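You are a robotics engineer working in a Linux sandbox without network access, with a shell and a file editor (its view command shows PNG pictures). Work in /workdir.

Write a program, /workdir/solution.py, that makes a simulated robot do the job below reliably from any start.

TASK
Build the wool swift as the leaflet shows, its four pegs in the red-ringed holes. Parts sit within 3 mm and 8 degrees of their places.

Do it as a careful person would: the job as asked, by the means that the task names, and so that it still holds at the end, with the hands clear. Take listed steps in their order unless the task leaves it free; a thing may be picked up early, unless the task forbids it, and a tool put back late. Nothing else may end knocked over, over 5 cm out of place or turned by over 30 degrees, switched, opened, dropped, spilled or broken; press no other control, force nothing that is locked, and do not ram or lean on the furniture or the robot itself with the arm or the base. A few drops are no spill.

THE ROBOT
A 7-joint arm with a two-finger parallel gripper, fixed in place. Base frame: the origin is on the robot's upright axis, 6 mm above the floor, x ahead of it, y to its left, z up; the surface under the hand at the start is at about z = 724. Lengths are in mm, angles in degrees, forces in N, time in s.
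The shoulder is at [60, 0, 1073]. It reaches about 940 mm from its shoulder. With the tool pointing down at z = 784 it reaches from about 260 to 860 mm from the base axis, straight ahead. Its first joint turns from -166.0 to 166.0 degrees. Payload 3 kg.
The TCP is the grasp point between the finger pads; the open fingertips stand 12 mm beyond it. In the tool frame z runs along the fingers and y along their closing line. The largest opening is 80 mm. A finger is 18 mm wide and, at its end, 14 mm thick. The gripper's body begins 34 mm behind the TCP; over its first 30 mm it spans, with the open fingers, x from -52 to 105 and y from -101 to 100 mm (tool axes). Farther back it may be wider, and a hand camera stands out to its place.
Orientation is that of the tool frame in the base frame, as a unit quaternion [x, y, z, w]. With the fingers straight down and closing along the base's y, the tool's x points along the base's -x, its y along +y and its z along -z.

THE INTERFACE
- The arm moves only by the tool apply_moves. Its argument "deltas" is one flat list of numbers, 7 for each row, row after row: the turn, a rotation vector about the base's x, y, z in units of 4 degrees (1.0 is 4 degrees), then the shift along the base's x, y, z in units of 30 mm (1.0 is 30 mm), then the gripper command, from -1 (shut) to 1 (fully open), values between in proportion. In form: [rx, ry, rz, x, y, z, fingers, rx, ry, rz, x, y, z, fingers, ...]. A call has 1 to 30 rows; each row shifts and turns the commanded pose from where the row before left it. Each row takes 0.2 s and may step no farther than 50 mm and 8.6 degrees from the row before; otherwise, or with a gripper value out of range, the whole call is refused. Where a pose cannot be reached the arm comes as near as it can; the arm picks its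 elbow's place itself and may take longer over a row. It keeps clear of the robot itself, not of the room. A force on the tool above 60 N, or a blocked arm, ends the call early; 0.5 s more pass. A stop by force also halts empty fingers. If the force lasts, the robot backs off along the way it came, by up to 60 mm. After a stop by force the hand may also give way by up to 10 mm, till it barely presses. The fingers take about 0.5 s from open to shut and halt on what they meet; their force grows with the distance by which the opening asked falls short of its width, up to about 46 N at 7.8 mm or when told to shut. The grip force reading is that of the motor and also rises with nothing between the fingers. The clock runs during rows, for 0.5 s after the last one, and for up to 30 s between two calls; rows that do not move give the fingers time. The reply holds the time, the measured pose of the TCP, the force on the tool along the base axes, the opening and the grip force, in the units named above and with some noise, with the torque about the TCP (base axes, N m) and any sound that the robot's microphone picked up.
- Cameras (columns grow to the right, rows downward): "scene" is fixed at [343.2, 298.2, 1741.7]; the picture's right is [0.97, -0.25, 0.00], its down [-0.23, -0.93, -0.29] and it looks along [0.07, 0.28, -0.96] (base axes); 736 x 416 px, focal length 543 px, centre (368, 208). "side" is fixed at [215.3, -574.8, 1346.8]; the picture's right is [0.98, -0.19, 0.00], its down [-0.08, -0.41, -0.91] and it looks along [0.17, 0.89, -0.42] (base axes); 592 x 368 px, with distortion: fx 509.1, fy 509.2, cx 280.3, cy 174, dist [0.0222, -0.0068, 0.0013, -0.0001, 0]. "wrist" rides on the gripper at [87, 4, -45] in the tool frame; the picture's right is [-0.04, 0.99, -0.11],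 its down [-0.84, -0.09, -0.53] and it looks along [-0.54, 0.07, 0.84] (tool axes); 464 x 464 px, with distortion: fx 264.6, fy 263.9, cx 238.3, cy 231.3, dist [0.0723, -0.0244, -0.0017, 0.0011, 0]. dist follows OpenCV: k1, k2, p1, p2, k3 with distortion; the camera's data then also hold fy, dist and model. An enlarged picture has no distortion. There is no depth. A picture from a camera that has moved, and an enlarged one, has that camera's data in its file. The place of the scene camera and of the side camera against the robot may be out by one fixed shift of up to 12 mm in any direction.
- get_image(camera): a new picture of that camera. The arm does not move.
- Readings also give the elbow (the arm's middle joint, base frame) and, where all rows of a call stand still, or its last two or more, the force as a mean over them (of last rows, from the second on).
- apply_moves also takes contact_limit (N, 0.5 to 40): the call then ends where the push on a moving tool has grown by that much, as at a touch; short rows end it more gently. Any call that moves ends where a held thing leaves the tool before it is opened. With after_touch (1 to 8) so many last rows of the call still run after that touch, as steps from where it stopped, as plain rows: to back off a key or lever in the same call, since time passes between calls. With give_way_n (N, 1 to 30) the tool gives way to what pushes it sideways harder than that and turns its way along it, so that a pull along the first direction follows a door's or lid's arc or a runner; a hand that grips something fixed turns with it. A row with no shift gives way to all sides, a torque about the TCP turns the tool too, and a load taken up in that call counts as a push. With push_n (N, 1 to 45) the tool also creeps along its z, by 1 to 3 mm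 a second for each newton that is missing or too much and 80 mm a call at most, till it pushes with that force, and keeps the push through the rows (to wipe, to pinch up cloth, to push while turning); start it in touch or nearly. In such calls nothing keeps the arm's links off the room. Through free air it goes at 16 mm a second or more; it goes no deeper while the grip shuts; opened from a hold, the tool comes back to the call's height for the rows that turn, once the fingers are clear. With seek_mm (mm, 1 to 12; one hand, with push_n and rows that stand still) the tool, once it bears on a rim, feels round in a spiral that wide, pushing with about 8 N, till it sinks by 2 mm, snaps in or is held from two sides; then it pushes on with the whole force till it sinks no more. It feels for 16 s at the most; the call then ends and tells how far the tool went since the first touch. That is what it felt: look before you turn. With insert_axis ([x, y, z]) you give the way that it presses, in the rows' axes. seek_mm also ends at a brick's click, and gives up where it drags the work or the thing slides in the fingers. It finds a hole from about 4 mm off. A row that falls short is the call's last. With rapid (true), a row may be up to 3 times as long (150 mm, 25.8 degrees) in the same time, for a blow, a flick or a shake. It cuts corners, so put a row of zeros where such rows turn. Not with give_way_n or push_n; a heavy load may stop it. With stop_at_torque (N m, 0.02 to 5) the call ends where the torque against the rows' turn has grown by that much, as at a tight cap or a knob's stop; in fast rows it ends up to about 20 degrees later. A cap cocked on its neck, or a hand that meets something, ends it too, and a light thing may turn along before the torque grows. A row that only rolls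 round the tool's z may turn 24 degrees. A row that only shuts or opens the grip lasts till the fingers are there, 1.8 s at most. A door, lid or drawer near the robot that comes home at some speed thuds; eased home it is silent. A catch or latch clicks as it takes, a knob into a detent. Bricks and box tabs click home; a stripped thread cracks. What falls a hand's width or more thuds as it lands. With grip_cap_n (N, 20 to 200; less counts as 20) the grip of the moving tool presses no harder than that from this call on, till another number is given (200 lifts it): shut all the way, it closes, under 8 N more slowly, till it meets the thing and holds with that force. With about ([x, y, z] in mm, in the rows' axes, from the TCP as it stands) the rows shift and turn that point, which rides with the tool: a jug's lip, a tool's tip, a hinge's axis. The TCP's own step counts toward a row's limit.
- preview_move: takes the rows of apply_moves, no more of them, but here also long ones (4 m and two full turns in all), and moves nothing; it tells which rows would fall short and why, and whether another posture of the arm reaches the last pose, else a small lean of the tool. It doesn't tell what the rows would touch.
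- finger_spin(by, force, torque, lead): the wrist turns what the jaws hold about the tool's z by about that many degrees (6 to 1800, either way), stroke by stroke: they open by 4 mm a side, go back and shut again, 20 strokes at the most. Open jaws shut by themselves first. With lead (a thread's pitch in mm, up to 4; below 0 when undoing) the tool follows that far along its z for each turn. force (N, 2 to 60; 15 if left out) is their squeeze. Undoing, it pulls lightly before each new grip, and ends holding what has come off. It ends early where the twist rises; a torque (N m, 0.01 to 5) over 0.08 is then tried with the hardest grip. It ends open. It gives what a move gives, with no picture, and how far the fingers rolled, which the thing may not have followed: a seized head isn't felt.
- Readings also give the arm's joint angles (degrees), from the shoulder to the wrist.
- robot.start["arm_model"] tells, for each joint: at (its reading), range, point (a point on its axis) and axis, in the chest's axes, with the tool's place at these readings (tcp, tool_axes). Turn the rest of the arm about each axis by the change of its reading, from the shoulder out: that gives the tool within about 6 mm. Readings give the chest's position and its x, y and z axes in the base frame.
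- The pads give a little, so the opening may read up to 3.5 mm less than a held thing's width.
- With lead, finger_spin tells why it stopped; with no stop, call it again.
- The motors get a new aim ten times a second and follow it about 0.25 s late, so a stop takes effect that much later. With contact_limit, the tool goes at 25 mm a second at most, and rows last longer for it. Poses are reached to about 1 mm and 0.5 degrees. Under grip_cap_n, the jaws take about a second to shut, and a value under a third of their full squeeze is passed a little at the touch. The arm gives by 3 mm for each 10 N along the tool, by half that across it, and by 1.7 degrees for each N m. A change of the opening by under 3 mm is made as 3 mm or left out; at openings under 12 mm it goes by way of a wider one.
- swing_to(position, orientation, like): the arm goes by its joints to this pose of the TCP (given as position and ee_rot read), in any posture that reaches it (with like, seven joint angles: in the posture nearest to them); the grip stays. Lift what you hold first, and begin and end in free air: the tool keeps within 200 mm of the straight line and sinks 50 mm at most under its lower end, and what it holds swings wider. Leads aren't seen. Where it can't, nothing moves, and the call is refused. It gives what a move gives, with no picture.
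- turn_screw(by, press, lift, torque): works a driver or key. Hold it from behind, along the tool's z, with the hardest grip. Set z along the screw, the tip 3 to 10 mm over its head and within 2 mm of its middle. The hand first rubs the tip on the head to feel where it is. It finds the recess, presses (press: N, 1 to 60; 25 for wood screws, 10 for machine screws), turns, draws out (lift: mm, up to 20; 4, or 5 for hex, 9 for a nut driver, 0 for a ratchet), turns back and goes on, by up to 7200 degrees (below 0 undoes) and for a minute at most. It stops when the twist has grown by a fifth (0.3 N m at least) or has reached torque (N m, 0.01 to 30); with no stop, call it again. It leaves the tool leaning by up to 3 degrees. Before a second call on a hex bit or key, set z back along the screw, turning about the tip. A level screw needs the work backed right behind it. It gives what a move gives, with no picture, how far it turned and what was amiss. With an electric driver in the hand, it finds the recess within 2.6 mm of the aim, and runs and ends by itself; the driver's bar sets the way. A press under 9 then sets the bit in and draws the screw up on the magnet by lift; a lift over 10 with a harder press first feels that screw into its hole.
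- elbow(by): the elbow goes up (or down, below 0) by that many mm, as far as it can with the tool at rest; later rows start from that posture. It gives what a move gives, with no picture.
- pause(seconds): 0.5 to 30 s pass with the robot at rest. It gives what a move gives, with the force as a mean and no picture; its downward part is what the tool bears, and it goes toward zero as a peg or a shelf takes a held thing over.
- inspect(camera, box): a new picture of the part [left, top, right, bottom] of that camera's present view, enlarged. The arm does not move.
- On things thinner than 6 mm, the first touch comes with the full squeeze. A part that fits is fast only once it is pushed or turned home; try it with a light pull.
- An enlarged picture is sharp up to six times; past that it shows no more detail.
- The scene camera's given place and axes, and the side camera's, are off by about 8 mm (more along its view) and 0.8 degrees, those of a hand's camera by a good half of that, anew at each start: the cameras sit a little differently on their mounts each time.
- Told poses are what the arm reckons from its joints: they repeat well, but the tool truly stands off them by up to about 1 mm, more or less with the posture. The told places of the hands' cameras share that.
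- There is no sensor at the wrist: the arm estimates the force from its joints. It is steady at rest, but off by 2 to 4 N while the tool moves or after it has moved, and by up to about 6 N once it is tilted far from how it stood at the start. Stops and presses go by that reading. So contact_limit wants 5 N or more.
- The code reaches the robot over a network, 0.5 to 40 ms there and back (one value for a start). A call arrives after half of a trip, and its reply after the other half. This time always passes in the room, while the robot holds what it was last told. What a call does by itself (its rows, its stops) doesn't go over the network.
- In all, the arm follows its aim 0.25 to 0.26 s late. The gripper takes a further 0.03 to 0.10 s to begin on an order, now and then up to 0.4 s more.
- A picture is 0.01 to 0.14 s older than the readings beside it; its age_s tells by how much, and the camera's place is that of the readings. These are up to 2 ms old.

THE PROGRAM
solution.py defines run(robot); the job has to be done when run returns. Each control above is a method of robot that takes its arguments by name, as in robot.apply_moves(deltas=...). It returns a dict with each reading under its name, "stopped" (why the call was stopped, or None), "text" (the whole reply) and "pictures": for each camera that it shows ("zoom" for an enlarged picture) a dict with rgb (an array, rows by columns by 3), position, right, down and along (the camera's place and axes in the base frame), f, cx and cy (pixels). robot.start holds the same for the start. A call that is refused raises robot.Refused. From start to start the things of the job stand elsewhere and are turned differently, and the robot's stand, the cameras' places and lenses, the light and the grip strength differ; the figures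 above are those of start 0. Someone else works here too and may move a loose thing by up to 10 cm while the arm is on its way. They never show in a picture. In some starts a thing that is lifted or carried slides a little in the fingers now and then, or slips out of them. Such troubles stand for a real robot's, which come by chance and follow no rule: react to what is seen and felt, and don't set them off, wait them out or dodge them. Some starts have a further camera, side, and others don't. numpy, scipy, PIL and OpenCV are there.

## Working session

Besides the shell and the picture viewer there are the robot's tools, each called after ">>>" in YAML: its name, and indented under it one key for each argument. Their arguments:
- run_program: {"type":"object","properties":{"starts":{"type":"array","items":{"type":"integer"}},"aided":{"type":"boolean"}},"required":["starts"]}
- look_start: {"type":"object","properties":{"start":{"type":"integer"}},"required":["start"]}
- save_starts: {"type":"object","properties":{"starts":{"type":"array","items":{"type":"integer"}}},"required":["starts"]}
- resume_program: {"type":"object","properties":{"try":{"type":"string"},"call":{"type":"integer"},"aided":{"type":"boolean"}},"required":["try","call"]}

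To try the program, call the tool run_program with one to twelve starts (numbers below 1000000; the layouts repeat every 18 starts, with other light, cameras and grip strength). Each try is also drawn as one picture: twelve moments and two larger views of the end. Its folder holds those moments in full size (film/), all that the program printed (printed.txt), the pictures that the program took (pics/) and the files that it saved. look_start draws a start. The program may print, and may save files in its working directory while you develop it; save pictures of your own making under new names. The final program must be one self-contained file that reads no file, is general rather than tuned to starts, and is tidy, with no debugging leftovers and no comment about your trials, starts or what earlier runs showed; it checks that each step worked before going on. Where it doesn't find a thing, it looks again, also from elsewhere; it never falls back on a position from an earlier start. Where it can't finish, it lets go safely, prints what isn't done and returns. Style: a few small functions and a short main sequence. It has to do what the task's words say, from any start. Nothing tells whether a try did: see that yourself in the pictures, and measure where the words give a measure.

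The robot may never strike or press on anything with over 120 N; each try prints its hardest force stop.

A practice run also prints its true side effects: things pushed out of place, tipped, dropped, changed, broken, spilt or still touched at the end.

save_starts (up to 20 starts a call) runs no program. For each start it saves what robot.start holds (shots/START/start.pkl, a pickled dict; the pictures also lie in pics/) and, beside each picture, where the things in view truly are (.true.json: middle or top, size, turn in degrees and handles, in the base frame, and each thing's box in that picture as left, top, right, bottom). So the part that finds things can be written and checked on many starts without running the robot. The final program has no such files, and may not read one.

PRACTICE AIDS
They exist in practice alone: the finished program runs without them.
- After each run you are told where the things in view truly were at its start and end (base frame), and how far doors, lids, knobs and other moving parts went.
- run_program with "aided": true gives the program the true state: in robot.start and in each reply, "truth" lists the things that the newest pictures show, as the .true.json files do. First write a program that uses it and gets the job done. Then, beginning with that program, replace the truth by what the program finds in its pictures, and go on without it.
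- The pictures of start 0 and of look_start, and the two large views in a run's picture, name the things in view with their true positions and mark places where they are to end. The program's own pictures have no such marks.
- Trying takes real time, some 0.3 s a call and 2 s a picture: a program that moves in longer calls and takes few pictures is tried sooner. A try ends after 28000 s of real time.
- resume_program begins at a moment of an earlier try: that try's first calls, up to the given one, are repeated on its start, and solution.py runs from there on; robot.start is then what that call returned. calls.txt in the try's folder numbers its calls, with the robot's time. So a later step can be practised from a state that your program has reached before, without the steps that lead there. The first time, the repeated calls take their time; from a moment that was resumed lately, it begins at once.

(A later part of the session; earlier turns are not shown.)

```bash
cd /workdir && cat src/a_vision.py src/b_hand.py
```

```text
"""Builds the wool swift: base bar, cross bar, spindle, spacer disc, two arms and four pegs.

The parts are found with the wrist camera by fitting their shapes to the edges in its pictures.
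Lengths are in mm and angles in degrees; shapes are nominal and share one measured size factor.
"""
from collections import Counter
from contextlib import suppress
from dataclasses import dataclass, field, replace
from functools import cached_property, lru_cache, reduce
from itertools import product

import cv2
import numpy as np
from scipy import ndimage
from scipy.spatial import cKDTree
from scipy.spatial.transform import Rotation

X, Y, Z = np.eye(3)
DOWN = np.diag([-1.0, 1.0, -1.0])
CORNERS = np.array(list(product((False, True), repeat=3)))
COLOUR_AXES = np.array([[1 / 3, 1 / 3, 1 / 3], [-2.5, 2.5, 0], [0, 1, -1]])
CLEAR_EDGE = 0.05


class Setback(Exception):
    """A step did not work out; it may be tried again."""


# ---------------------------------------------------------------- geometry

def turn(vector):
    """Rotation matrix of a rotation vector in degrees."""
    return Rotation.from_rotvec(np.array(vector, float), degrees=True).as_matrix()


def rotvec(matrix):
    return Rotation.from_matrix(matrix).as_rotvec(degrees=True)


def heading(vector):
    return np.degrees(np.arctan2(vector[..., 1], vector[..., 0]))


def bearing(angle):
    return np.stack([np.cos(np.radians(angle)), np.sin(np.radians(angle)), 0 * angle], -1)


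def wrap(angle, period=360):
    return (angle + period / 2) % period - period / 2


def unit(vectors):
    return vectors / (np.linalg.norm(vectors, axis=-1, keepdims=True) + 1e-9)


def apart(a, b):
    """Level distance between points."""
    return np.linalg.norm((np.asarray(a) - b)[..., :2], axis=-1)


@dataclass(frozen=True)
class Pose:
    p: np.ndarray
    R: np.ndarray

    def __call__(self, points):
        return np.asarray(points, float) @ self.R.T + self.p

    def __matmul__(self, other):
        return Pose(self(other.p), self.R @ other.R)

    def inv(self):
        return Pose(-self.p @ self.R, self.R.T)

    def moved(self, shift):
        return Pose(self.p + shift, self.R)

    def lifted_to(self, z):
        return self.moved((z - self.p[2]) * Z)

    def stepped(self, step):
        """Shifted by step[:3] and turned by step[3:6], both in its own axes."""
        return self @ Pose(np.asarray(step[:3], float), turn(step[3:6]))

    @property
    def yaw(self):
        return heading(self.R[:, 0])

    @property
    def tilt(self):
        return np.degrees(np.arccos(np.clip(abs(self.R[2, 2]), 0, 1)))


def level(point, yaw=0.0):
    return Pose(np.array(point, float), turn(yaw * Z))


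def downward(point, yaw):
    """A tool pose with the fingers down and the camera looking towards `yaw`."""
    return Pose(np.array(point, float), turn(yaw * Z) @ DOWN)


# ---------------------------------------------------------------- the parts

def circle(radius, z=0.0, x=0.0):
    return radius * bearing(np.arange(0.0, 360, 10)) + [x, 0, z]


def cuboid(low, high):
    """Points along the edges of a box that run along x."""
    xs = np.linspace(low[0], high[0], 2 + int((high[0] - low[0]) / 10))
    return np.array([[x, y, z] for x in xs for y in (low[1], high[1]) for z in (low[2], high[2])])


def turned(*profile):
    """A convex solid of revolution from (radius, height) pairs."""
    return np.vstack([circle(radius, z) for radius, z in profile])


@dataclass(frozen=True, eq=False)
class Shape:
    """Convex solids and upward hole rims (x, z, radius); the origin is the middle of the underside."""
    name: str
    solids: tuple
    rims: tuple = ()

    points = cached_property(lambda self: np.vstack(self.solids))
    boxes = cached_property(lambda self: np.array([[solid.min(0), solid.max(0)] for solid in self.solids]))
    length = property(lambda self: np.ptp(self.points[:, 0]))
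    width = property(lambda self: np.ptp(self.points[:, 1]))
    height = property(lambda self: np.ptp(self.points[:, 2]))


def lath(name, length, width, height, notch_up, peg_holes=()):
    x, y, gap = length / 2, width / 2, width / 2 + 0.7
    low, high = (0, height / 2) if notch_up else (height / 2, height)
    solids = (cuboid((-x, -y, 0), (-gap, y, height)), cuboid((-gap, -y, low), (gap, y, high)),
              cuboid((gap, -y, 0), (x, y, height)))
    return Shape(name, solids, ((0, high, 4.5), *((side * at, height, 6.05) for at in peg_holes for side in (-1, 1))))


PEG_HOLES = (100, 140, 180)
BASE_BAR = lath("base bar", 290, 44, 20, True)
CROSS_BAR = lath("cross bar", 290, 44, 20, False)
LOWER_ARM = lath("lower arm", 400, 34, 18, True, PEG_HOLES)
UPPER_ARM = lath("upper arm", 400, 34, 18, False, PEG_HOLES)
SPINDLE = Shape("spindle", (turned((2.7, 0), (4, 1.3), (4, 66.7), (2.7, 68)),))
DISC = Shape("spacer disc", (turned((20.5, 0), (22, 1.5), (22, 18.5), (20.5, 20)),), ((0, 18.5, 4.5),))
PEG = Shape("peg", (turned((4.3, 0), (5.6, 1.5), (5.6, 16)), turned((8, 16), (8, 94)),
                    turned((8, 94), (11, 98), (11, 104), (7, 109))))
TENON = 16
RESTING = {SPINDLE: (4, 0), PEG: (9.4, 2.1)}
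ARMS, BARS = (LOWER_ARM, UPPER_ARM), (BASE_BAR, CROSS_BAR)
LATHS = ARMS + BARS
PARTS = (BASE_BAR, CROSS_BAR, SPINDLE, DISC, LOWER_ARM, UPPER_ARM, PEG, PEG, PEG, PEG)


@dataclass(frozen=True, eq=False)
class Thing:
    """A shape at a pose. Below the height `sunk` it is hidden; `support` tells how well it fitted."""
    shape: Shape
    pose: Pose
    size: float
    sunk: float = -1.0
    support: float = 0.0
    tag: object = field(default_factory=object)

    def points(self, local=None):
        return self.pose((self.shape.points if local is None else np.asarray(local, float)) * self.size)

    def corners(self):
        """The eight corners of each solid's box."""
        return self.points(np.where(CORNERS, self.shape.boxes[:, 1:], self.shape.boxes[:, :1]))

    def hides(self, eye, points):
        """Which points lie inside or behind this thing, seen from the eye."""
        eye, points = self.pose.inv()(eye), self.pose.inv()(points)
        hidden = np.zeros(points.shape[:-1], bool)
        for box in self.shape.boxes * self.size + [[-1], [1]]:
            reach = (box - eye) / (points - eye + 1e-9)[..., None, :]
            enter, leave = reach.min(-2).max(-1), reach.max(-2).min(-1)
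            hidden |= (enter < np.minimum(leave, 1)) & (enter > 0)
        return hidden

    @property
    def top(self):
        return self.points(self.shape.height * Z)

    @property
    def middle(self):
        return (self.pose.p + self.top) / 2

    @property
    def lying(self):
        return self.pose.tilt > 45

    def play(self, shift, rise, spin):
        """Spreads for a fit, in the thing's own axes, that let it move about on what it rests on."""
        return [rise, shift, shift, 3 * spin, 0, 0] if self.lying else [shift, shift, rise, 0, 0, spin * (self.shape in LATHS)]

    def at(self, pose):
        return replace(self, pose=pose)

    def stepped(self, step):
        return replace(self, pose=self.pose.stepped(step), size=self.size + step[6])


def laid_down(shape, spot, size):
    """A spindle or peg on its side: its middle is over the spot, its foot points along the spot's x, its own x down."""
    radius, slope = RESTING[shape]
    pose = spot.stepped([0, 0, radius * size, 0, slope - 90, 0]) @ level([0, 0, -shape.height * size / 2], 180)
    return Thing(shape, pose, size)


def misfit(seen, goal):
    """How far a part is from a place: in mm, or in steps of two degrees."""
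    turned_by = abs(wrap(seen.pose.yaw - goal.pose.yaw, 180)) if seen.shape in LATHS else 0
    return max(np.linalg.norm(seen.middle - goal.middle), (goal.pose.inv() @ seen.pose).tilt / 2, turned_by / 2)


# ---------------------------------------------------------------- pictures

def sample(image, pixels, border=cv2.BORDER_REPLICATE):
    pixels = np.clip(pixels, -9999, 9999).astype(np.float32)
    return cv2.remap(image, pixels[..., 0], pixels[..., 1], cv2.INTER_LINEAR, borderMode=border)


class View:
    """A picture without distortion; `fix` corrects the camera's told pose, `screens` are things in the way."""

    def __init__(self, picture, fix, screens=()):
        axes = np.column_stack([picture[key] for key in ("right", "down", "along")])
        self.told = Pose(np.array(picture["position"], float), Rotation.from_matrix(axes).as_matrix())
        self.f, self.centre = picture["f"], np.array([picture["cx"], picture["cy"]]) - 0.5
        self.fix, self.screens, self.rgb = fix, screens, picture["rgb"]
        self.extent = np.array(self.rgb.shape[1::-1])
        self.light = cv2.GaussianBlur((self.rgb.astype(np.float32) + 12) ** 2, (0, 0), 0.8)
        smooth = cv2.GaussianBlur(self.rgb.astype(np.float32), (0, 0), 1.0) + 6
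        self.green = np.log(smooth[..., 1] / smooth[..., 0])

    @property
    def pose(self):
        return self.told.stepped(self.fix)

    def project(self, points, pose=None):
        local = (pose or self.pose).inv()(points)
        depth = np.maximum(local[..., 2], 1e-3)
        return local[..., :2] / depth[..., None] * self.f + self.centre, depth

    def shows(self, pixels, border=3):
        return ((pixels > border) & (pixels < self.extent - 1 - border)).all(-1)

    def outline(self, points):
        """Indices, pixels and depths of the corners of a convex solid's outline."""
        pixels, depth = self.project(points)
        ahead = np.flatnonzero((depth > 6) & self.shows(pixels, -4000))
        if len(ahead) < 3:
            return None
        corners = ahead[cv2.convexHull(pixels[ahead].astype(np.float32), returnPoints=False)[:, 0]]
        return corners, pixels[corners], depth[corners]

    def sees(self, points, border=3, own=None):
        """Which points lie in the picture and behind no screen but the one with their own tag."""
        seen, eye = self.shows(self.project(points)[0], border), self.pose.p
        for screen in self.screens:
            if screen.tag is not own:
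                seen[seen] = ~screen.hides(eye, points[seen])
        return seen


# ---------------------------------------------------------------- fitting shapes to edges

def covered(hull, pixels):
    sides = np.roll(hull, -1, 0) - hull
    offset = pixels[:, None] - hull
    return (sides[:, 0] * offset[..., 1] - sides[:, 1] * offset[..., 0] >= 0).all(1)


def along_outline(local, pixels, depth, spacing):
    """Evenly spaced model points along a closed outline, with their outward normals in the picture."""
    sides = np.roll(pixels, -1, 0) - pixels
    length = np.linalg.norm(sides, axis=1) + 1e-6
    ends = np.cumsum(length)
    marks = np.arange(spacing / 2, ends[-1], spacing)
    i = np.searchsorted(ends, marks)
    j = (i + 1) % len(pixels)
    part = 1 - (ends[i] - marks) / length[i]
    part = part * depth[i] / (part * depth[i] + (1 - part) * depth[j])
    return local[i] + part[:, None] * (local[j] - local[i]), unit(sides[i, ::-1] * [1, -1])


def model_edges(view, thing):
    """Model points on the visible outline and hole rims, their normals, and which lie on rims."""
    solids = thing.shape.solids
    pieces = [*solids, *(circle(radius, z, x) for x, z, radius in thing.shape.rims
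                         if view.sees(thing.points([[x, 0, z]]), 3, thing.tag)[0])]
    hulls = [view.outline(thing.points(piece)) for piece in pieces]
    found = [np.zeros((0, 6))]
    for k, (piece, hull) in enumerate(zip(pieces, hulls)):
        if hull is not None:
            is_rim = k >= len(solids)
            local, normal = along_outline(piece[hull[0]], hull[1], hull[2], 2.5 if is_rim else 5)
            outside = view.project(thing.points(local))[0] + 2.5 * normal
            keep = local[:, 2] > thing.sunk
            for other in [] if is_rim else filter(None, hulls[:k] + hulls[k + 1:len(solids)]):
                keep &= ~covered(other[1], outside)
            found.append(np.c_[local, normal, np.full(len(local), is_rim)][keep])
    found = np.vstack(found)
    found = found[view.sees(thing.points(found[:, :3]), 7, thing.tag)]
    return found[:, :3], found[:, 3:5], found[:, 5] > 0


def edge_strength(view, pixels, normal, is_rim, offsets):
    """Colour gradient across each model point at the given pixel offsets; a rim has to be dark inside."""
    line = pixels[:, None] + offsets[None, :, None] * normal[:, None]
    sideways = (normal[:, ::-1] * [1, -1] * np.where(is_rim, 0.8, 2.0)[:, None])[:, None]
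    light = sum(sample(view.light, line + k * sideways) for k in (-1, 0, 1))
    around = ndimage.uniform_filter1d(light.mean(2), 21, axis=1, mode="nearest")
    slope = np.gradient(light @ COLOUR_AXES.T, offsets, axis=1) / around[..., None]
    return np.where(is_rim[:, None], np.maximum(slope[..., 0], 0), np.linalg.norm(slope, axis=2)) * view.shows(line)


def measure_one(view, thing, reach):
    local, normal, is_rim = model_edges(view, thing)
    offsets = np.arange(-reach, reach + 0.1, 0.5)
    if not len(local):
        return np.zeros((0, len(offsets))), np.zeros((0, 13)), is_rim
    points, camera, steps = thing.points(local), view.pose, 1e-3 * np.eye(7)
    pixels = view.project(points, camera)[0]
    shifted = [view.project(thing.stepped(step).points(local), camera)[0] for step in steps]
    shifted += [view.project(points, camera.stepped(step))[0] for step in steps[:6]]
    jacobian = np.column_stack([((other - pixels) * normal).sum(1) * 1e3 for other in shifted])
    return edge_strength(view, pixels, normal, is_rim, offsets), jacobian, is_rim


def measure(views, thing, reach):
    """Per model point: edge strengths within `reach` pixels, and how pose, size and camera move the point."""
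    return [np.concatenate(column) for column in zip(*(measure_one(view, thing, reach) for view in views))]


def nearest_edges(strength):
    """Offset in pixels of the strongest edge in each row, and how far it can be trusted."""
    rows, peak = np.arange(len(strength)), strength.argmax(1)
    i = np.clip(peak, 1, strength.shape[1] - 2)
    before, top, after = (strength[rows, i + k] for k in (-1, 0, 1))
    finer = np.clip(0.5 * (before - after) / np.minimum(before - 2 * top + after, -1e-9), -1, 1)
    return (i + finer - (strength.shape[1] - 1) / 2) / 2, (peak == i) * top ** 2 / (top ** 2 + CLEAR_EDGE ** 2)


def solve(jacobian, offset, trust, spread, taken):
    """Robust least-squares step; `taken` is the way already gone from a guess with the given spread."""
    scaled, step = jacobian * spread, np.zeros(len(spread))
    pull = taken / np.where(spread > 0, spread, 1)
    for tolerance in (3.0, 2.0, 1.2, 1.0):
        weighted = 0.15 * scaled.T * trust / (1 + ((offset - scaled @ step) / tolerance) ** 2) ** 2
        step = np.linalg.solve(weighted @ scaled + np.eye(len(spread)), weighted @ offset - pull)
    return step * spread


def search(views, thing, spread):
    """The step, within about twice the spread, that lays the most model points on edges."""
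    jacobian = measure(views, thing, 1)[1][:, :7]
    if not len(jacobian):
        return np.zeros(7)
    reach = int(np.clip(2.2 * np.percentile(np.linalg.norm(jacobian * spread, axis=1), 90), 4, 150))
    strength, jacobian, _ = measure(views, thing, reach)
    some = slice(None, None, 1 + len(strength) // 500)
    strength, scaled = strength[some] / (strength[some] + 2 * CLEAR_EDGE), (jacobian[some, :7] * spread).T
    random, best = np.random.default_rng(0), np.zeros(7)
    for width in (1.0, 0.5, 0.25, 0.12, 0.06, 0.06):
        blurred = ndimage.gaussian_filter1d(ndimage.maximum_filter1d(strength, 1 + int(reach * width / 4)), 2)
        steps = random.normal(size=(1500, 7)) * width
        steps[1000:] = np.eye(7)[random.choice(np.flatnonzero(spread), 500)] * random.normal(size=(500, 1))
        tries = np.vstack([best, np.clip(best + steps, -2.2, 2.2)]) * (spread > 0)
        index = np.clip(np.rint(2 * (tries @ scaled + reach)).astype(int), 0, 4 * reach)
        score = blurred[np.arange(len(blurred)), index].mean(1) - 0.002 * (tries ** 2).sum(1)
        best = tries[score.argmax()]
    return best * spread


def refine(views, thing, spread, taken):
    """Pulls a thing onto the nearest edges; with 13 spreads the camera's correction is adjusted too."""
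    count = len(spread)
    for reach in (5, 3, 2.5):
        strength, jacobian, is_rim = measure(views, thing, reach)
        if len(strength) < 12:
            return replace(thing, support=0.0)
        offset, trust = nearest_edges(strength)
        step = solve(jacobian[:, :count], offset, trust, spread, taken)
        thing, taken = thing.stepped(step), taken + step
        views[0].fix[:count - 7] += step[7:]
    hit = trust * (np.abs(offset - jacobian[:, :count] @ step) < 1.5)
    shares = [hit[kind].mean() for kind in (is_rim, ~is_rim) if kind.sum() > 9] or [0]
    return replace(thing, support=float(np.mean([*shares, min(shares), min(shares)])))


def fit(views, thing, spread):
    """Fits three shifts and three turns in the thing's own axes; the support is the share of edges found."""
    spread = np.array([*spread, 0.0])
    step = search(views, thing, spread)
    return refine(views, thing.stepped(step), spread, step)


def best_fit(views, things, spread):
    return max((fit(views, thing, spread) for thing in things), key=lambda thing: thing.support)


def calibrate(views, thing):
    """Finds the camera's correction, and the size of a thing at a known height, from several views of it."""
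    spread = np.array([20, 20, 0, 0, 0, 5, 0.05, 6, 6, 6, 1, 1, 1])
    for doubt in (1.0, 0.5, 0.25):
        rows, offsets = [], []
        for view in views:
            alone = fit([view], thing, doubt * np.array([8, 8, 8, 0, 0, 2]))
            change = thing.pose.inv() @ alone.pose
            rows.append(measure([view], thing, 1)[1] * alone.support ** 3)
            offsets.append(rows[-1][:, :6] @ np.r_[change.p, rotvec(change.R)])
        scaled = np.vstack(rows) * spread
        step = spread * np.linalg.solve(scaled.T @ scaled + 30 * np.eye(13), scaled.T @ np.concatenate(offsets))
        thing = thing.stepped(step)
        views[0].fix += step[7:]
    for _ in range(2):
        thing = refine(views, thing, spread, np.zeros(13))
    return thing


# ---------------------------------------------------------------- the hand

PALM = (cuboid((-34, -102, -107), (34, 102, -33)),)
FITTINGS = (cuboid((-54, -24, -107), (-34, 24, -50)), cuboid((34, -14, -107), (70, 16, -55)),
            cuboid((70, -20, -75), (108, 26, -31)), cuboid((-55, -105, -260), (55, 105, -107)))
UPPER_LINK, FOREARM = 327, 393
WRIST = Shape("wrist", (cuboid((-50, -50, -50), (50, 50, 50)),))


@lru_cache(maxsize=None)
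def gripper(opening, whole=True):
    """The fingers, which thicken away from their tips, and the palm; if whole, with the camera and the flange."""
    finger = [cuboid((-half, opening / 2, z0), (half, opening / 2 + thick, z1))
              for half, thick, z0, z1 in ((9.5, 15, -8, 12), (11, 27, -34, -8))]
    return Shape("gripper", (*finger, *(solid * [1, -1, 1] for solid in finger), *PALM, *FITTINGS * whole))


class Hand:
    """The arm, its gripper and its camera.

    `aim` is the commanded pose, `held` the held thing in the tool frame, `last_held` where a thing was last held.
    """

    def __init__(self, robot):
        self.robot, self.fix, self.opening = robot, np.zeros(6), 80.0
        self.held = self.last_held = None
        self.note(robot.start)
        self.aim = self.pose
        self.lens = View(robot.start["pictures"]["wrist"], np.zeros(6))
        self.mount = self.pose.inv() @ self.lens.told
        self.shoulder = np.add(robot.start["chest position"], robot.start["arm_model"]["point"][0])

    def note(self, reply):
        self.pose = Pose(np.array(reply["position"], float), Rotation.from_quat(reply["ee_rot"]).as_matrix())
        self.width, self.force, self.stopped = reply["width"], np.array(reply["force"]), reply["stopped"]
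        self.joints = reply["joint angles"]

    def bulk(self, pose, whole=True):
        """The gripper, what it holds and, if whole, the wrist, with the tool at this pose."""
        held = [self.held.at(pose @ self.held.pose)] if self.held else []
        return [Thing(gripper(round(self.width), whole), pose, 1.0), *held, *[self.wrist(pose)] * whole]

    def wrist(self, pose):
        """The end of the forearm, which lies beside the flange on the shoulder's side."""
        flange, along = pose(-207 * Z), pose.R[:, 2]
        back = -bearing(self.azimuth(flange))
        return Thing(WRIST, Pose(flange + 88 * unit(back - (back @ along) * along), pose.R), 1.0)

    def azimuth(self, point):
        return heading(point - self.shoulder)

    def twist(self, pose):
        """The tool's turn against the arm's plane, counted through the wrist's range, and its lean."""
        x, y, z, w = Rotation.from_matrix(pose.R @ DOWN).as_quat()
        yaw = 2 * np.degrees(np.arctan2(z, w))
        return wrap(yaw - self.azimuth(pose.p) - 45) + 45, rotvec(pose.R @ DOWN @ turn(-yaw * Z))

    def bend(self, pose):
        """The wrist's bend: the angle from the forearm down to the fingers."""
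        reach, along = self.wrist(pose).pose.p - self.shoulder, pose.R[:, 2]
        span = np.linalg.norm(reach)
        droop = np.arccos(min((FOREARM ** 2 + span ** 2 - UPPER_LINK ** 2) / (2 * FOREARM * span), 1))
        lean = np.arctan2(along @ bearing(heading(reach)), -along[2])
        return 78 + np.degrees(np.arcsin(reach[2] / span) - droop - lean)

    def slack(self, pose):
        """How far a pose lies inside what the arm reaches with ease: outwards, inwards and in the wrist's turn."""
        wrist = self.wrist(pose).pose.p
        return np.array([706 - np.linalg.norm(wrist - self.shoulder),
                         min(apart(wrist, self.shoulder) - 162, 2 * (self.bend(pose) + 20)),
                         95 - abs(self.twist(pose)[0] - 45) / 2 - max(pose.tilt - 25, 0)])

    def path(self, start, goal, step):
        """Poses along a straight line to the goal, turning the way that the wrist can go."""
        (twist0, lean0), (twist1, lean1) = self.twist(start), self.twist(goal)
        yaw0, wound = twist0 + self.azimuth(start.p), wrap(twist0 + self.joints[6]) - self.joints[6]
        spin = twist1 - wound + wrap(self.azimuth(goal.p) - self.azimuth(start.p))
        spin = wrap(spin) if abs(wrap(twist1 - twist0)) < 18 else spin
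        count = 1 + int(max(np.linalg.norm(goal.p - start.p) / step, (abs(spin) + np.linalg.norm(lean1 - lean0)) / 7.5))
        return [Pose(start.p + t * (goal.p - start.p), turn(lean0 + t * (lean1 - lean0)) @ turn((yaw0 + t * spin) * Z) @ DOWN)
                for t in np.linspace(0, 1, count + 1)]

    def send(self, rows, **options):
        deltas = [float(value) for row in rows for value in (*row, self.opening / 40 - 1)]
        width = self.width
        self.note(self.robot.apply_moves(deltas=deltas, **options))
        if np.any(rows) or self.stopped:
            self.aim = self.pose
        if self.held:
            self.last_held = self.pose(self.held.middle)
        if self.held and self.width < 3:
            name, self.held = self.held.shape.name, None
            raise Setback(f"the {name} slipped out of the fingers")
        if self.held and abs(self.width - width) > 0.8:
            raise Setback(f"the {self.held.shape.name} has shifted in the fingers")

    def push(self, goal, step, **options):
        """Goes straight to the goal, or as far as the call gets."""
        poses = self.path(self.aim, goal, step)
        rows = [np.r_[rotvec(b.R @ a.R.T) / 4, (b.p - a.p) / 30] for a, b in zip(poses, poses[1:])] + [np.zeros(6)]
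        for first in range(0, len(rows), 30):
            self.send(rows[first:first + 30], **options)
            if self.stopped or not self.is_at(poses[:first + 31][-1], 8):
                return
        if self.is_at(goal, 3):
            miss = goal.inv() @ self.pose
            self.aim = goal.stepped(0.35 * np.r_[miss.p, rotvec(miss.R)])

    def is_at(self, goal, within):
        return np.linalg.norm(goal.p - self.pose.p) < within and np.linalg.norm(rotvec(goal.R @ self.pose.R.T)) < within

    def move(self, goal, step=40, **options):
        if not self.is_at(goal, 0.3):
            self.push(goal, step, **options)
        if not self.is_at(goal, 4):
            raise Setback(f"the arm did not get to {goal.p.round()} ({self.stopped})")

    def settle(self, goal):
        """Takes out the last level millimetre that a move has left."""
        for _ in range(3):
            if apart(goal.p, self.pose.p) > 0.5:
                self.send([np.r_[0, 0, 0, (goal.p - self.pose.p)[:2] / 30, 0], np.zeros(6)])

    @property
    def wound(self):
        """How far the upper arm or the forearm has turned out of the arm's plane."""
        return max(abs(self.joints[2]), abs(self.joints[4]))

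    def unwind(self, goal):
        """Swings to a pose high above the table, with the arm back in its plane."""
        like = [float(self.azimuth(goal.p)), 0, 0, 110, 0, 70, -float(self.twist(goal)[0])]
        orientation = Rotation.from_matrix(goal.R).as_quat().tolist()
        with suppress(self.robot.Refused):
            self.note(self.robot.swing_to(position=goal.p.tolist(), orientation=orientation, like=like))
        self.aim = self.pose

    def grip(self, opening):
        if opening != self.opening:
            self.opening = float(opening)
            self.send([np.zeros(6)] * 2)

    def box_round(self, points, margin):
        """The square of the camera's picture that shows these points."""
        pixels, depth = self.lens.project(points, (self.pose @ self.mount).stepped(self.fix))
        pixels = np.clip(pixels, 0, self.lens.extent)
        pad = margin * self.lens.f / max(depth.mean(), 30)
        half = np.clip(np.ptp(pixels, axis=0).max() / 2 + pad, min(self.lens.extent) / 10, min(self.lens.extent) / 2)
        middle = np.clip((pixels.min(0) + pixels.max(0)) / 2, half, self.lens.extent - half)
        return [*(middle - half), *(middle + half)]

    def look(self, points=None, margin=15, screens=()):
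        """A picture, enlarged on the points. The fingers, the held thing and the screens count as in the way."""
        box = [0, 0, *self.lens.extent] if points is None else self.box_round(np.atleast_2d(points), margin)
        view = View(self.robot.inspect(camera="wrist", box=[float(side) for side in box])["pictures"]["zoom"], self.fix)
        view.screens = [*self.bulk(view.told @ self.mount.inv(), whole=False), *screens]
        return view
```

```bash
cd /workdir && cat src/c_find.py src/d_bench.py
```

```text
# ---------------------------------------------------------------- finding things from above

TABLE_TONE, WOOD_TONE = -0.10, -0.23


def grid(centre, half, cell, z):
    """Level points round a centre, rows along y and columns along x."""
    marks = np.arange(-half, half + cell / 2, cell)
    x, y = np.meshgrid(centre[0] + marks, centre[1] + marks)
    return np.dstack([x, y, np.full_like(x, z)])


def greenness(views, points):
    """The greenest that each point looks in any view, against the table's own tone; NaN where it is unseen."""
    tone = np.percentile([view.green[::8, ::8] for view in views], 85)
    best = np.full(points.shape[:2], np.nan)
    for view in views:
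        best = np.fmax(best, np.where(view.sees(points), sample(view.green, view.project(points)[0]) - tone, np.nan))
    return best


def patches(mask, least):
    """The connected patches of a mask that have at least so many cells, the largest first."""
    labels = ndimage.label(mask)[0]
    areas = np.bincount(labels.ravel())
    return [labels == label for label in np.argsort(-areas) if label and areas[label] >= least]


def filled_hull(mask):
    hull = np.zeros(mask.shape, np.uint8)
    if mask.any():
        cv2.fillConvexPoly(hull, cv2.convexHull(np.argwhere(mask)[:, ::-1].astype(np.int32)), 1)
    return hull > 0


def beside(things, points, margin):
    """Which points lie more than a margin outside the footprints of all these things."""
    clear = np.ones(points.shape[:-1], bool)
    for thing in things:
        axes = bearing(np.arange(0.0, 360, 45) + heading(thing.pose.R[:, 1])).T
        clear &= (points @ axes > (thing.points() @ axes).max(0) + margin).any(-1)
    return clear


def strip_template(length, width, yaw, cell, penalty):
    """Rewards a filled strip and penalises anything close beside it or beyond its ends."""
    local = np.abs(level([0, 0, 0], yaw).inv()(grid([0, 0], cell * int(length / 2 / cell + 10), cell, 0)))
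    along, across = (local[..., 0] - length / 2) / cell, (local[..., 1] - width / 2) / cell
    inside = (along < 0) & (across < 0)
    flanks = (along < 0) & (across > 2) & (across < 4.5)
    beyond = (along > 3.5) & (along < 7.5) & (across < 0)
    return (inside / inside.sum() - penalty * (flanks / flanks.sum() + 0.5 * beyond / beyond.sum())).astype(np.float32)


def find_strips(mask, points, length, width, count, penalty=0.6):
    """Scores and level poses of the strips of this size that match a mask best, the best first."""
    cell, best, yaws = points[0, 1, 0] - points[0, 0, 0], np.zeros(mask.shape), np.zeros(mask.shape)
    for yaw in np.arange(0.0, 180, 2.5):
        score = cv2.filter2D(mask.astype(np.float32), -1, strip_template(length, width, yaw, cell, penalty))
        best, yaws = np.maximum(best, score), np.where(score > best, yaw, yaws)
    found = []
    while len(found) < count and best.max() > 0.45:
        index = np.unravel_index(best.argmax(), best.shape)
        found.append((best[index], level(points[index], yaws[index])))
        local = np.abs(found[-1][1].inv()(points))
        best[(local[..., 0] < length / 2) & (local[..., 1] < width / 2 + 10)] = 0
    return found


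def roundness(view, points, radius):
    """How well a level circle round each point lies on edges of the view."""
    pixels, cell = view.project(points)[0], points[0, 1, 0] - points[0, 0, 0]
    light = cv2.GaussianBlur(sample(view.light, pixels), (0, 0), 0.5 / cell)
    around = cv2.blur(light.mean(2), (9, 9))[..., None]
    down, across = (np.gradient(light @ COLOUR_AXES.T, cell, axis=axis) / around for axis in (0, 1))
    seen, score = view.sees(points), 0
    for c, s, _ in bearing(np.arange(0.0, 180, 15)):
        edge = np.linalg.norm(c * across + s * down, axis=2) - np.linalg.norm(c * down - s * across, axis=2)
        edge = cv2.dilate(seen * np.maximum(edge, 0) / (np.abs(edge) + 0.15), np.ones((3, 3)))
        for side in (-radius / cell, radius / cell):
            score = score + np.roll(edge, (round(side * s), round(side * c)), (0, 1)) / 24
    return score


def find_circles(views, centre, half, z, radius, count):
    """Scores and middles of the level circles at this height that all the views agree on best."""
    points = grid(centre, half, 0.7, z)
    score = cv2.GaussianBlur(np.mean([roundness(view, points, radius) for view in views], 0), (0, 0), 1)
    found = []
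    for _ in range(count):
        found.append((score.max(), points[np.unravel_index(score.argmax(), score.shape)]))
        score[apart(points, found[-1][1]) < radius] = -1
    return found


# ---------------------------------------------------------------- the bench

def tops_of(things):
    """Points spread over things, to keep clear of."""
    return np.vstack([np.zeros((0, 3)), *(thing.points(thing.shape.points * scale)
                                          for thing in things for scale in (1, [1, 0.33, 1]))])


def gaps(tool, things, tops):
    """For each box of these things that ride on the tool: its gap to the tops when it is lowered into place."""
    sides = bearing(heading(tool.R[:, 1]) + np.arange(0.0, 360, 90))
    normals = np.vstack([sides, -Z, tool.R.T[::2] * np.where(tool.R[2, ::2, None] > 0, -1, 1)])
    extents, beyond = (np.vstack([thing.corners() for thing in things]) @ normals.T).max(1), normals @ tops.T
    beyond = beyond[:, (beyond < extents.max(0)[:, None] + 40).all(0)]
    return reduce(np.maximum, (row - extent[:, None] for row, extent in zip(beyond, extents.T))).min(1, initial=40)


def carried(stack, lath, place):
    """Where stacked parts get to when one lath among them slides to a place; the arms turn without the foot."""
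    old, new = (level(pose.p, pose.yaw).lifted_to(0) for pose in (lath.pose, place))
    turning = PARTS if lath.shape in BARS else (*ARMS, PEG)
    return [part.at(new @ old.inv() @ part.pose if part.shape in turning else part.pose.moved(new.p - old.p))
            for part in stack]


def top_lath(stack):
    return [part for part in stack if part.shape in LATHS][-1]


class Bench:
    """What is known of the table: its height and edge, fixed things, and the loose and the built parts."""

    def __init__(self, hand):
        self.hand, self.z, self.size = hand, 728.0, 0.97
        self.loose, self.built, self.site, self.home = [], [], None, None
        self.calibrated = self.astray = self.shifting = False
        self.fixed = self.edge = self.area = np.zeros((0, 3))

    def parts(self):
        return self.loose + self.built

    def tops(self, things=None):
        return np.vstack([self.fixed, tops_of(self.parts() if things is None else things)])

    def missing(self):
        known = [thing.shape for thing in (*self.parts(), self.hand.held) if thing]
        return list((Counter(PARTS) - Counter(known)).elements())

    def follow(self, old, new):
        """A built lath was seen elsewhere; the rest has moved with it."""
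        self.built = carried(self.built, old, new.pose)

    def forget(self, old):
        self.loose = [thing for thing in self.loose if thing.tag is not old.tag]

    def overhangs(self, thing):
        return cKDTree(self.edge[:, :2]).query(thing.points()[:, :2])[0].min() < 10

    def gap(self, poses, tops):
        return min(gaps(pose, self.hand.bulk(pose), tops).min() for pose in poses)

    def stand(self, pose):
        """The nearest pose to this one that is within reach and clear of everything."""
        tops = self.tops()
        for _ in range(80):
            outwards, inwards, _ = self.hand.slack(pose)
            if min(outwards, inwards) < 0:
                pose = pose.moved(np.sign(outwards - inwards) * 8 * bearing(self.hand.azimuth(pose.p)))
            elif self.gap([pose], tops) < 15:
                pose = pose.moved(8 * Z)
            else:
                break
        return pose

    def travel(self, goal):
        """Goes to the goal by the lowest way that clears everything: up, across and down."""
        hand, tops = self.hand, np.vstack([self.tops(), self.area])
        start, end = hand.pose, goal
        if apart(start.p, end.p) > 12 or np.linalg.norm(rotvec(end.R @ start.R.T)) > 6:
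            for z in min(start.p[2], end.p[2]) + np.arange(0.0, 500, 10):
                start, end = (pose.lifted_to(max(z, pose.p[2])) for pose in (hand.pose, goal))
                if self.gap(hand.path(start, end, 12), tops) > 14:
                    break
        for pose in (start, end):
            if not hand.is_at(pose, 3) and abs(pose.p[2] - goal.p[2]) + apart(pose.p, goal.p) > 3:
                hand.move(pose, 25 if hand.held else 40)
        hand.move(goal, 25 if hand.held else 40)

    def rise(self):
        """Takes the hand up, clear of everything, and unwinds the arm there."""
        hand = self.hand
        hand.push(self.stand(hand.pose.lifted_to(max(hand.pose.p[2], self.z + 350))), 40)
        if hand.pose.p[2] < self.z + 250:
            raise Setback(f"the arm did not get up ({hand.stopped})")
        if hand.wound > 45 or hand.pose.tilt > 20:
            yaw = hand.azimuth(hand.pose.p) + np.clip(hand.twist(hand.pose)[0], -90, 180)
            hand.unwind(self.stand(downward(hand.pose.p, yaw)))

    def look(self, points, margin=15):
        return self.hand.look(points, margin, self.parts())

    def look_from(self, point, stands, screens=()):
        """Pictures of a point's surroundings, each by (turn, its place in the tool frame, half width)."""
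        views = []
        for spin, place, half in stands:
            pose = downward(point, self.hand.azimuth(point) + spin)
            self.travel(self.stand(pose.stepped([*-np.array(place), 0, 0, 0])))
            views.append(self.hand.look(point, half, screens))
        return views


# ---------------------------------------------------------------- taking stock

CALIBRATION = ((0, (0, 0, 200), 130), (-80, (0, 0, 120), 90), (0, (0, 80, 120), 90), (0, (0, -80, 120), 90),
               (0, (80, 0, 120), 90), (90, (0, 0, 120), 90), (90, (40, 0, 60), 70), (170, (0, 0, 120), 90),
               (170, (60, 0, 120), 90))
ROUND_ABOUT = tuple((spin, (20, 0, 160), 90) for spin in (-60, 0, 60))
SEARCH = np.vstack([np.zeros(3), 130 * bearing(np.arange(0.0, 360, 60))])
STANCES = ((PEG, 4, 19), (SPINDLE, 4, 22), (DISC, 0, -1), (DISC, 19, -1), (PEG, 42, TENON))
CROWNS = {PEG: (101, 11), SPINDLE: (67, 4), DISC: (19, 21.5)}
PROPPED = ((20, 0), (40, 0), (12, 4), (12, -4), (24, 8), (24, -8), (44, 12), (44, -12))
FOUND = 0.55


def survey(bench):
    """Wide pictures from high up, to either side for as long as the table goes on."""
    hand, views = bench.hand, {}
    first = hand.azimuth(hand.pose.p)
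    bench.rise()
    hand.grip(80)
    for side in (-28, 28):
        for angle in first + side * np.arange(6):
            if angle not in views:
                hand.move(downward(hand.shoulder + 520 * bearing(angle), angle).lifted_to(bench.z + 470))
                if hand.wound > 20:
                    hand.unwind(hand.pose)
                views[angle] = hand.look(screens=bench.built)
            ahead = np.arange(450, 860, 10)[:, None, None] * bearing(angle + side * np.linspace(0.8, 1.2, 5))
            if np.sum(greenness(list(views.values()), level(hand.shoulder).lifted_to(bench.z)(ahead)) > TABLE_TONE) < 25:
                break
    return list(views.values())


class Chart:
    """The table from above, at some height: which cells belong to it, and which look bare, covered or like wood."""

    def __init__(self, bench, views, height=8):
        self.points = grid(bench.hand.shoulder, 1100, 4, bench.z + height)
        green = greenness(views, self.points)
        self.bare = green > TABLE_TONE
        self.table = filled_hull(np.any(patches(ndimage.binary_opening(self.bare, iterations=3), 2500), 0))
        if not self.table.any():
            raise Setback("the table is not in sight")
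        inner = ndimage.binary_erosion(self.table, iterations=3)
        self.covered, self.wood = inner & (green < TABLE_TONE), inner & (green < WOOD_TONE)

    def blobs(self, things):
        """The covered patches that these things do not account for, as points, the largest first."""
        return [self.points[patch] for patch in patches(self.covered & beside(things, self.points, 10), 14)]


def leaflet_tops(blob, shoulder):
    """The leaflet stands like a tent: it slopes up and back from its straight front edge."""
    frames = [level(blob[0], heading(blob.mean(0) - shoulder) + angle) for angle in np.arange(-50.0, 50)]
    depths = [frame.inv()(blob)[:, 0] for frame in frames]
    best = np.argmax([np.sum(depth < np.percentile(depth, 0.5) + 10) for depth in depths])
    front = np.percentile(depths[best], 0.5) - 3
    sides = frames[best].inv()(blob[depths[best] < front + 30])[:, 1]
    return frames[best]([(front + back, side, min(1.2 * back, 290)) for back in np.arange(0, 330, 8)
                         for side in np.linspace(sides.min() - 3, sides.max() + 3, 36)])


def chart_fixed(bench, chart):
    """Notes the table's edge, walls that may stand round it, the leaflet, and whatever else is no known part."""
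    if bench.site:
        return
    shoulder, blobs = bench.hand.shoulder, chart.blobs(bench.parts())
    rim = chart.table & ~ndimage.binary_erosion(chart.table)
    bench.area, bench.edge = chart.points[::5, ::5][chart.table[::5, ::5]], chart.points[rim]
    behind = bench.edge + 40 * unit((bench.edge - shoulder) * [1, 1, 0])
    walls = bench.edge[cKDTree(bench.area).query(behind)[0] > 18]
    height = 115 if {PEG, SPINDLE} & set(bench.missing()) else 18
    bench.fixed = np.vstack([walls[apart(walls, shoulder) > 650][::3] + 600 * Z, *(
        leaflet_tops(blob, shoulder) if len(blob) > 2000 else blob[::3] + height * Z for blob in blobs)])


def feel_table(bench):
    """Finds the table's height by touching a bare spot with the fingertips."""
    hand = bench.hand
    spots = bench.area[np.abs(apart(bench.area, hand.shoulder) - 580) < 80]
    room = cKDTree(np.vstack([bench.tops(), bench.edge, bench.edge - 60 * Z])[:, :2]).query(spots[:, :2])[0]
    tools = [downward(spot, hand.azimuth(spot)).lifted_to(bench.z + 12) for spot in spots[room > min(45, room.max() - 5)]]
    tool = max(tools, key=lambda tool: min(bench.gap([tool], bench.tops()), 25) - apart(tool.p, hand.pose.p) / 100)
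    bench.travel(tool.moved(120 * Z))
    hand.grip(20)
    hand.move(tool.moved(26 * Z))
    for reach, step in ((52, 2.5), (8, 0.6)):
        hand.push(hand.pose.moved(-reach * Z), step, contact_limit=6)
        if not hand.stopped:
            raise Setback("the table was not felt")
        bench.z = hand.pose.p[2] - 12
        hand.move(hand.pose.moved(4 * Z))
    hand.move(tool.moved(60 * Z))
    hand.grip(80)


def calibrate_on(bench, arm):
    """Measures the camera's mounting and the parts' size on one end of an arm; tells whether that worked."""
    ends = arm.points([[side * 140, 0, arm.shape.height] for side in (-1, 1)])
    end = min(ends, key=lambda end: abs(apart(end, bench.hand.shoulder) - 540))
    views = bench.look_from(end, CALIBRATION[:1])
    arm = best_fit(views, [replace(arm, shape=shape) for shape in ARMS], [10, 10, 10, 0, 0, 2])
    if arm.support > 0.22:
        arm = calibrate(views + bench.look_from(end, CALIBRATION[1:]), arm.at(arm.pose.lifted_to(bench.z)))
        bench.calibrated = arm.support > 0.7
    if bench.calibrated:
        bench.size = arm.size
    else:
        bench.hand.fix[:] = 0
    return bench.calibrated


def get_bearings(bench, chart):
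    """Measures the table's height, the camera's mounting and the size of the parts."""
    bench.loose = rough_laths(bench, chart)
    arms = sorted((strip for strip in bench.loose if strip.shape in ARMS), key=lambda arm: apart(arm.pose.p, bench.hand.shoulder))
    try:
        chart_fixed(bench, chart)
        feel_table(bench)
        if not any(calibrate_on(bench, arm) for arm in arms):
            raise Setback("the camera could not be measured on an arm")
    finally:
        bench.loose = []


def rough_laths(bench, chart):
    """Strips of wood in the chart that may be the missing arms and bars; they may lie across known parts."""
    wanted, found = [ARMS[0] if shape in ARMS else BARS[0] for shape in bench.missing() if shape in LATHS], []
    while wanted:
        wood = np.where(beside(bench.parts() + found, chart.points, 7), chart.wood, 0.4)
        options = [Thing(shape, pose.lifted_to(bench.z), bench.size, support=score + 0.05 * (shape in ARMS)) for shape in set(wanted)
                   for score, pose in find_strips(wood, chart.points, shape.length * bench.size, shape.width * bench.size + 3, 1)]
        if not options:
            break
        found.append(max(options, key=lambda strip: strip.support))
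        wanted.remove(found[-1].shape)
    return found


def note_found(bench, part, least=FOUND):
    new = all(misfit(part, other) > 12 for other in bench.parts() if other.shape.length == part.shape.length)
    if part.support > least and new and part.shape in bench.missing():
        bench.loose.append(part)


def find_laths(bench, chart):
    """Looks closely at each strip of wood to see which lath it is and just how it lies: flat, or propped up."""
    for strip in sorted(rough_laths(bench, chart), key=lambda strip: -bench.hand.azimuth(strip.pose.p)):
        across = wrap(strip.pose.yaw + 90 - bench.hand.azimuth(strip.pose.p), 180)
        views = bench.look_from(strip.top, ((across, (0, 0, 260), 190), (across, (20, 0, 130), 60)))
        kinds = [replace(strip, shape=shape) for shape in LATHS if shape in bench.missing()]
        part = best_fit(views, kinds, [8, 5, 0.5, 0, 0, 2])
        if part.support < 0.8:
            views += bench.look_from(strip.top, [(across, (-60, side, 180), 130) for side in (-90, 90)])
            kinds = [kind.stepped([0, 0, rise, 0, pitch, 0, 0]) for kind in kinds for rise, pitch in PROPPED]
            part = best_fit(views, [part, best_fit(views, kinds, [14, 8, 6, 3, 2, 2])], [3, 2, 2, 2, 1, 1])
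        note_found(bench, part)


def find_standing(bench, views, spot):
    """Looks for pegs, the spindle and the disc by their round tops."""
    for shape, foot, sunk in STANCES:
        (height, radius), count = np.multiply(CROWNS[shape], bench.size), bench.missing().count(shape)
        if count and (foot < 10 or bench.built):
            for score, top in find_circles(views, spot, 80, bench.z + foot + height, radius, count + 3):
                part = fit(views, Thing(shape, level(top - height * Z), bench.size, sunk), [1.5, 1.5, foot / 30, 0, 0, 0])
                note_found(bench, replace(part, support=(part.support + score) / 2))


def unlike(green, tone):
    """How far, from 0 to 1, each cell differs from a surface of this tone."""
    return np.nan_to_num(np.clip(1.4 * np.abs(green - tone) / -min(TABLE_TONE, 0.4 * tone) - 0.4, 0, 1), nan=0.3)


def lying_rods(bench, views, spot):
    """What may be a missing peg or spindle on its side, on the table or on the swift.

    Its patch of colour counts more than its outline, as the spindle's edges mirror the table.
    """
    for shape, under in product(set(RESTING) & set(bench.missing()), [None, top_lath(bench.built)] if bench.built else [None]):
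        radius, floor = RESTING[shape][0], under.top[2] + 0.6 if under else bench.z
        points = grid(spot, 130, 1.5, floor + radius)
        green = greenness(views, points)
        wood = green[~beside([under] if under else [], points, -4) & ~np.isnan(green)]
        mask = np.minimum(unlike(green, 0), unlike(green, np.median(wood)) if len(wood) else not under)
        for score, strip in find_strips(mask, points, shape.height * bench.size, 1.6 * radius, 2, 1.0):
            ways = [laid_down(shape, strip.lifted_to(floor) @ level([0, 0, 0], spin), bench.size) for spin in (0, 180)]
            rod = best_fit(views, ways, ways[0].play(radius / 2, 0.2, 1.5))
            if not under or not beside(bench.built, rod.middle, 0.3 * shape.height):
                yield replace(rod, support=score + 0.1 * rod.support)


def find_round_parts(bench, spots, least):
    """Looks at each spot from three sides, till all round parts are found; fallen ones need the least support given."""
    looks = []
    for spot in spots:
        if set(bench.missing()) & set(CROWNS):
            looks.append((bench.look_from(level(spot).lifted_to(bench.z + 48).p, ROUND_ABOUT, bench.parts()), spot))
            find_standing(bench, *looks[-1])
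    for rod in sorted((rod for look in looks for rod in lying_rods(bench, *look)), key=lambda rod: -rod.support):
        note_found(bench, rod, least)


def take_stock(bench):
    """Surveys the table and finds the parts whose places are not known."""
    views = survey(bench)
    if not bench.calibrated:
        get_bearings(bench, Chart(bench, views))
    chart = Chart(bench, views)
    bench.loose = [thing for thing in bench.loose if chart.bare[~beside([thing], chart.points, 0)].mean() < 0.3]
    chart_fixed(bench, chart)
    find_laths(bench, chart)
    if set(bench.missing()) & set(LATHS):
        find_laths(bench, Chart(bench, views, 45))
    chart_fixed(bench, chart)
    spots = [(blob.min(0) + blob.max(0)) / 2 for blob in chart.blobs(bench.parts()) if len(blob) < 2000][:8]
    nearby = [] if bench.hand.last_held is None else list(bench.hand.last_held + SEARCH)
    find_round_parts(bench, spots + nearby[:1], 0.85)
    find_round_parts(bench, nearby + spots, 0.62)
    chart_fixed(bench, chart)
```

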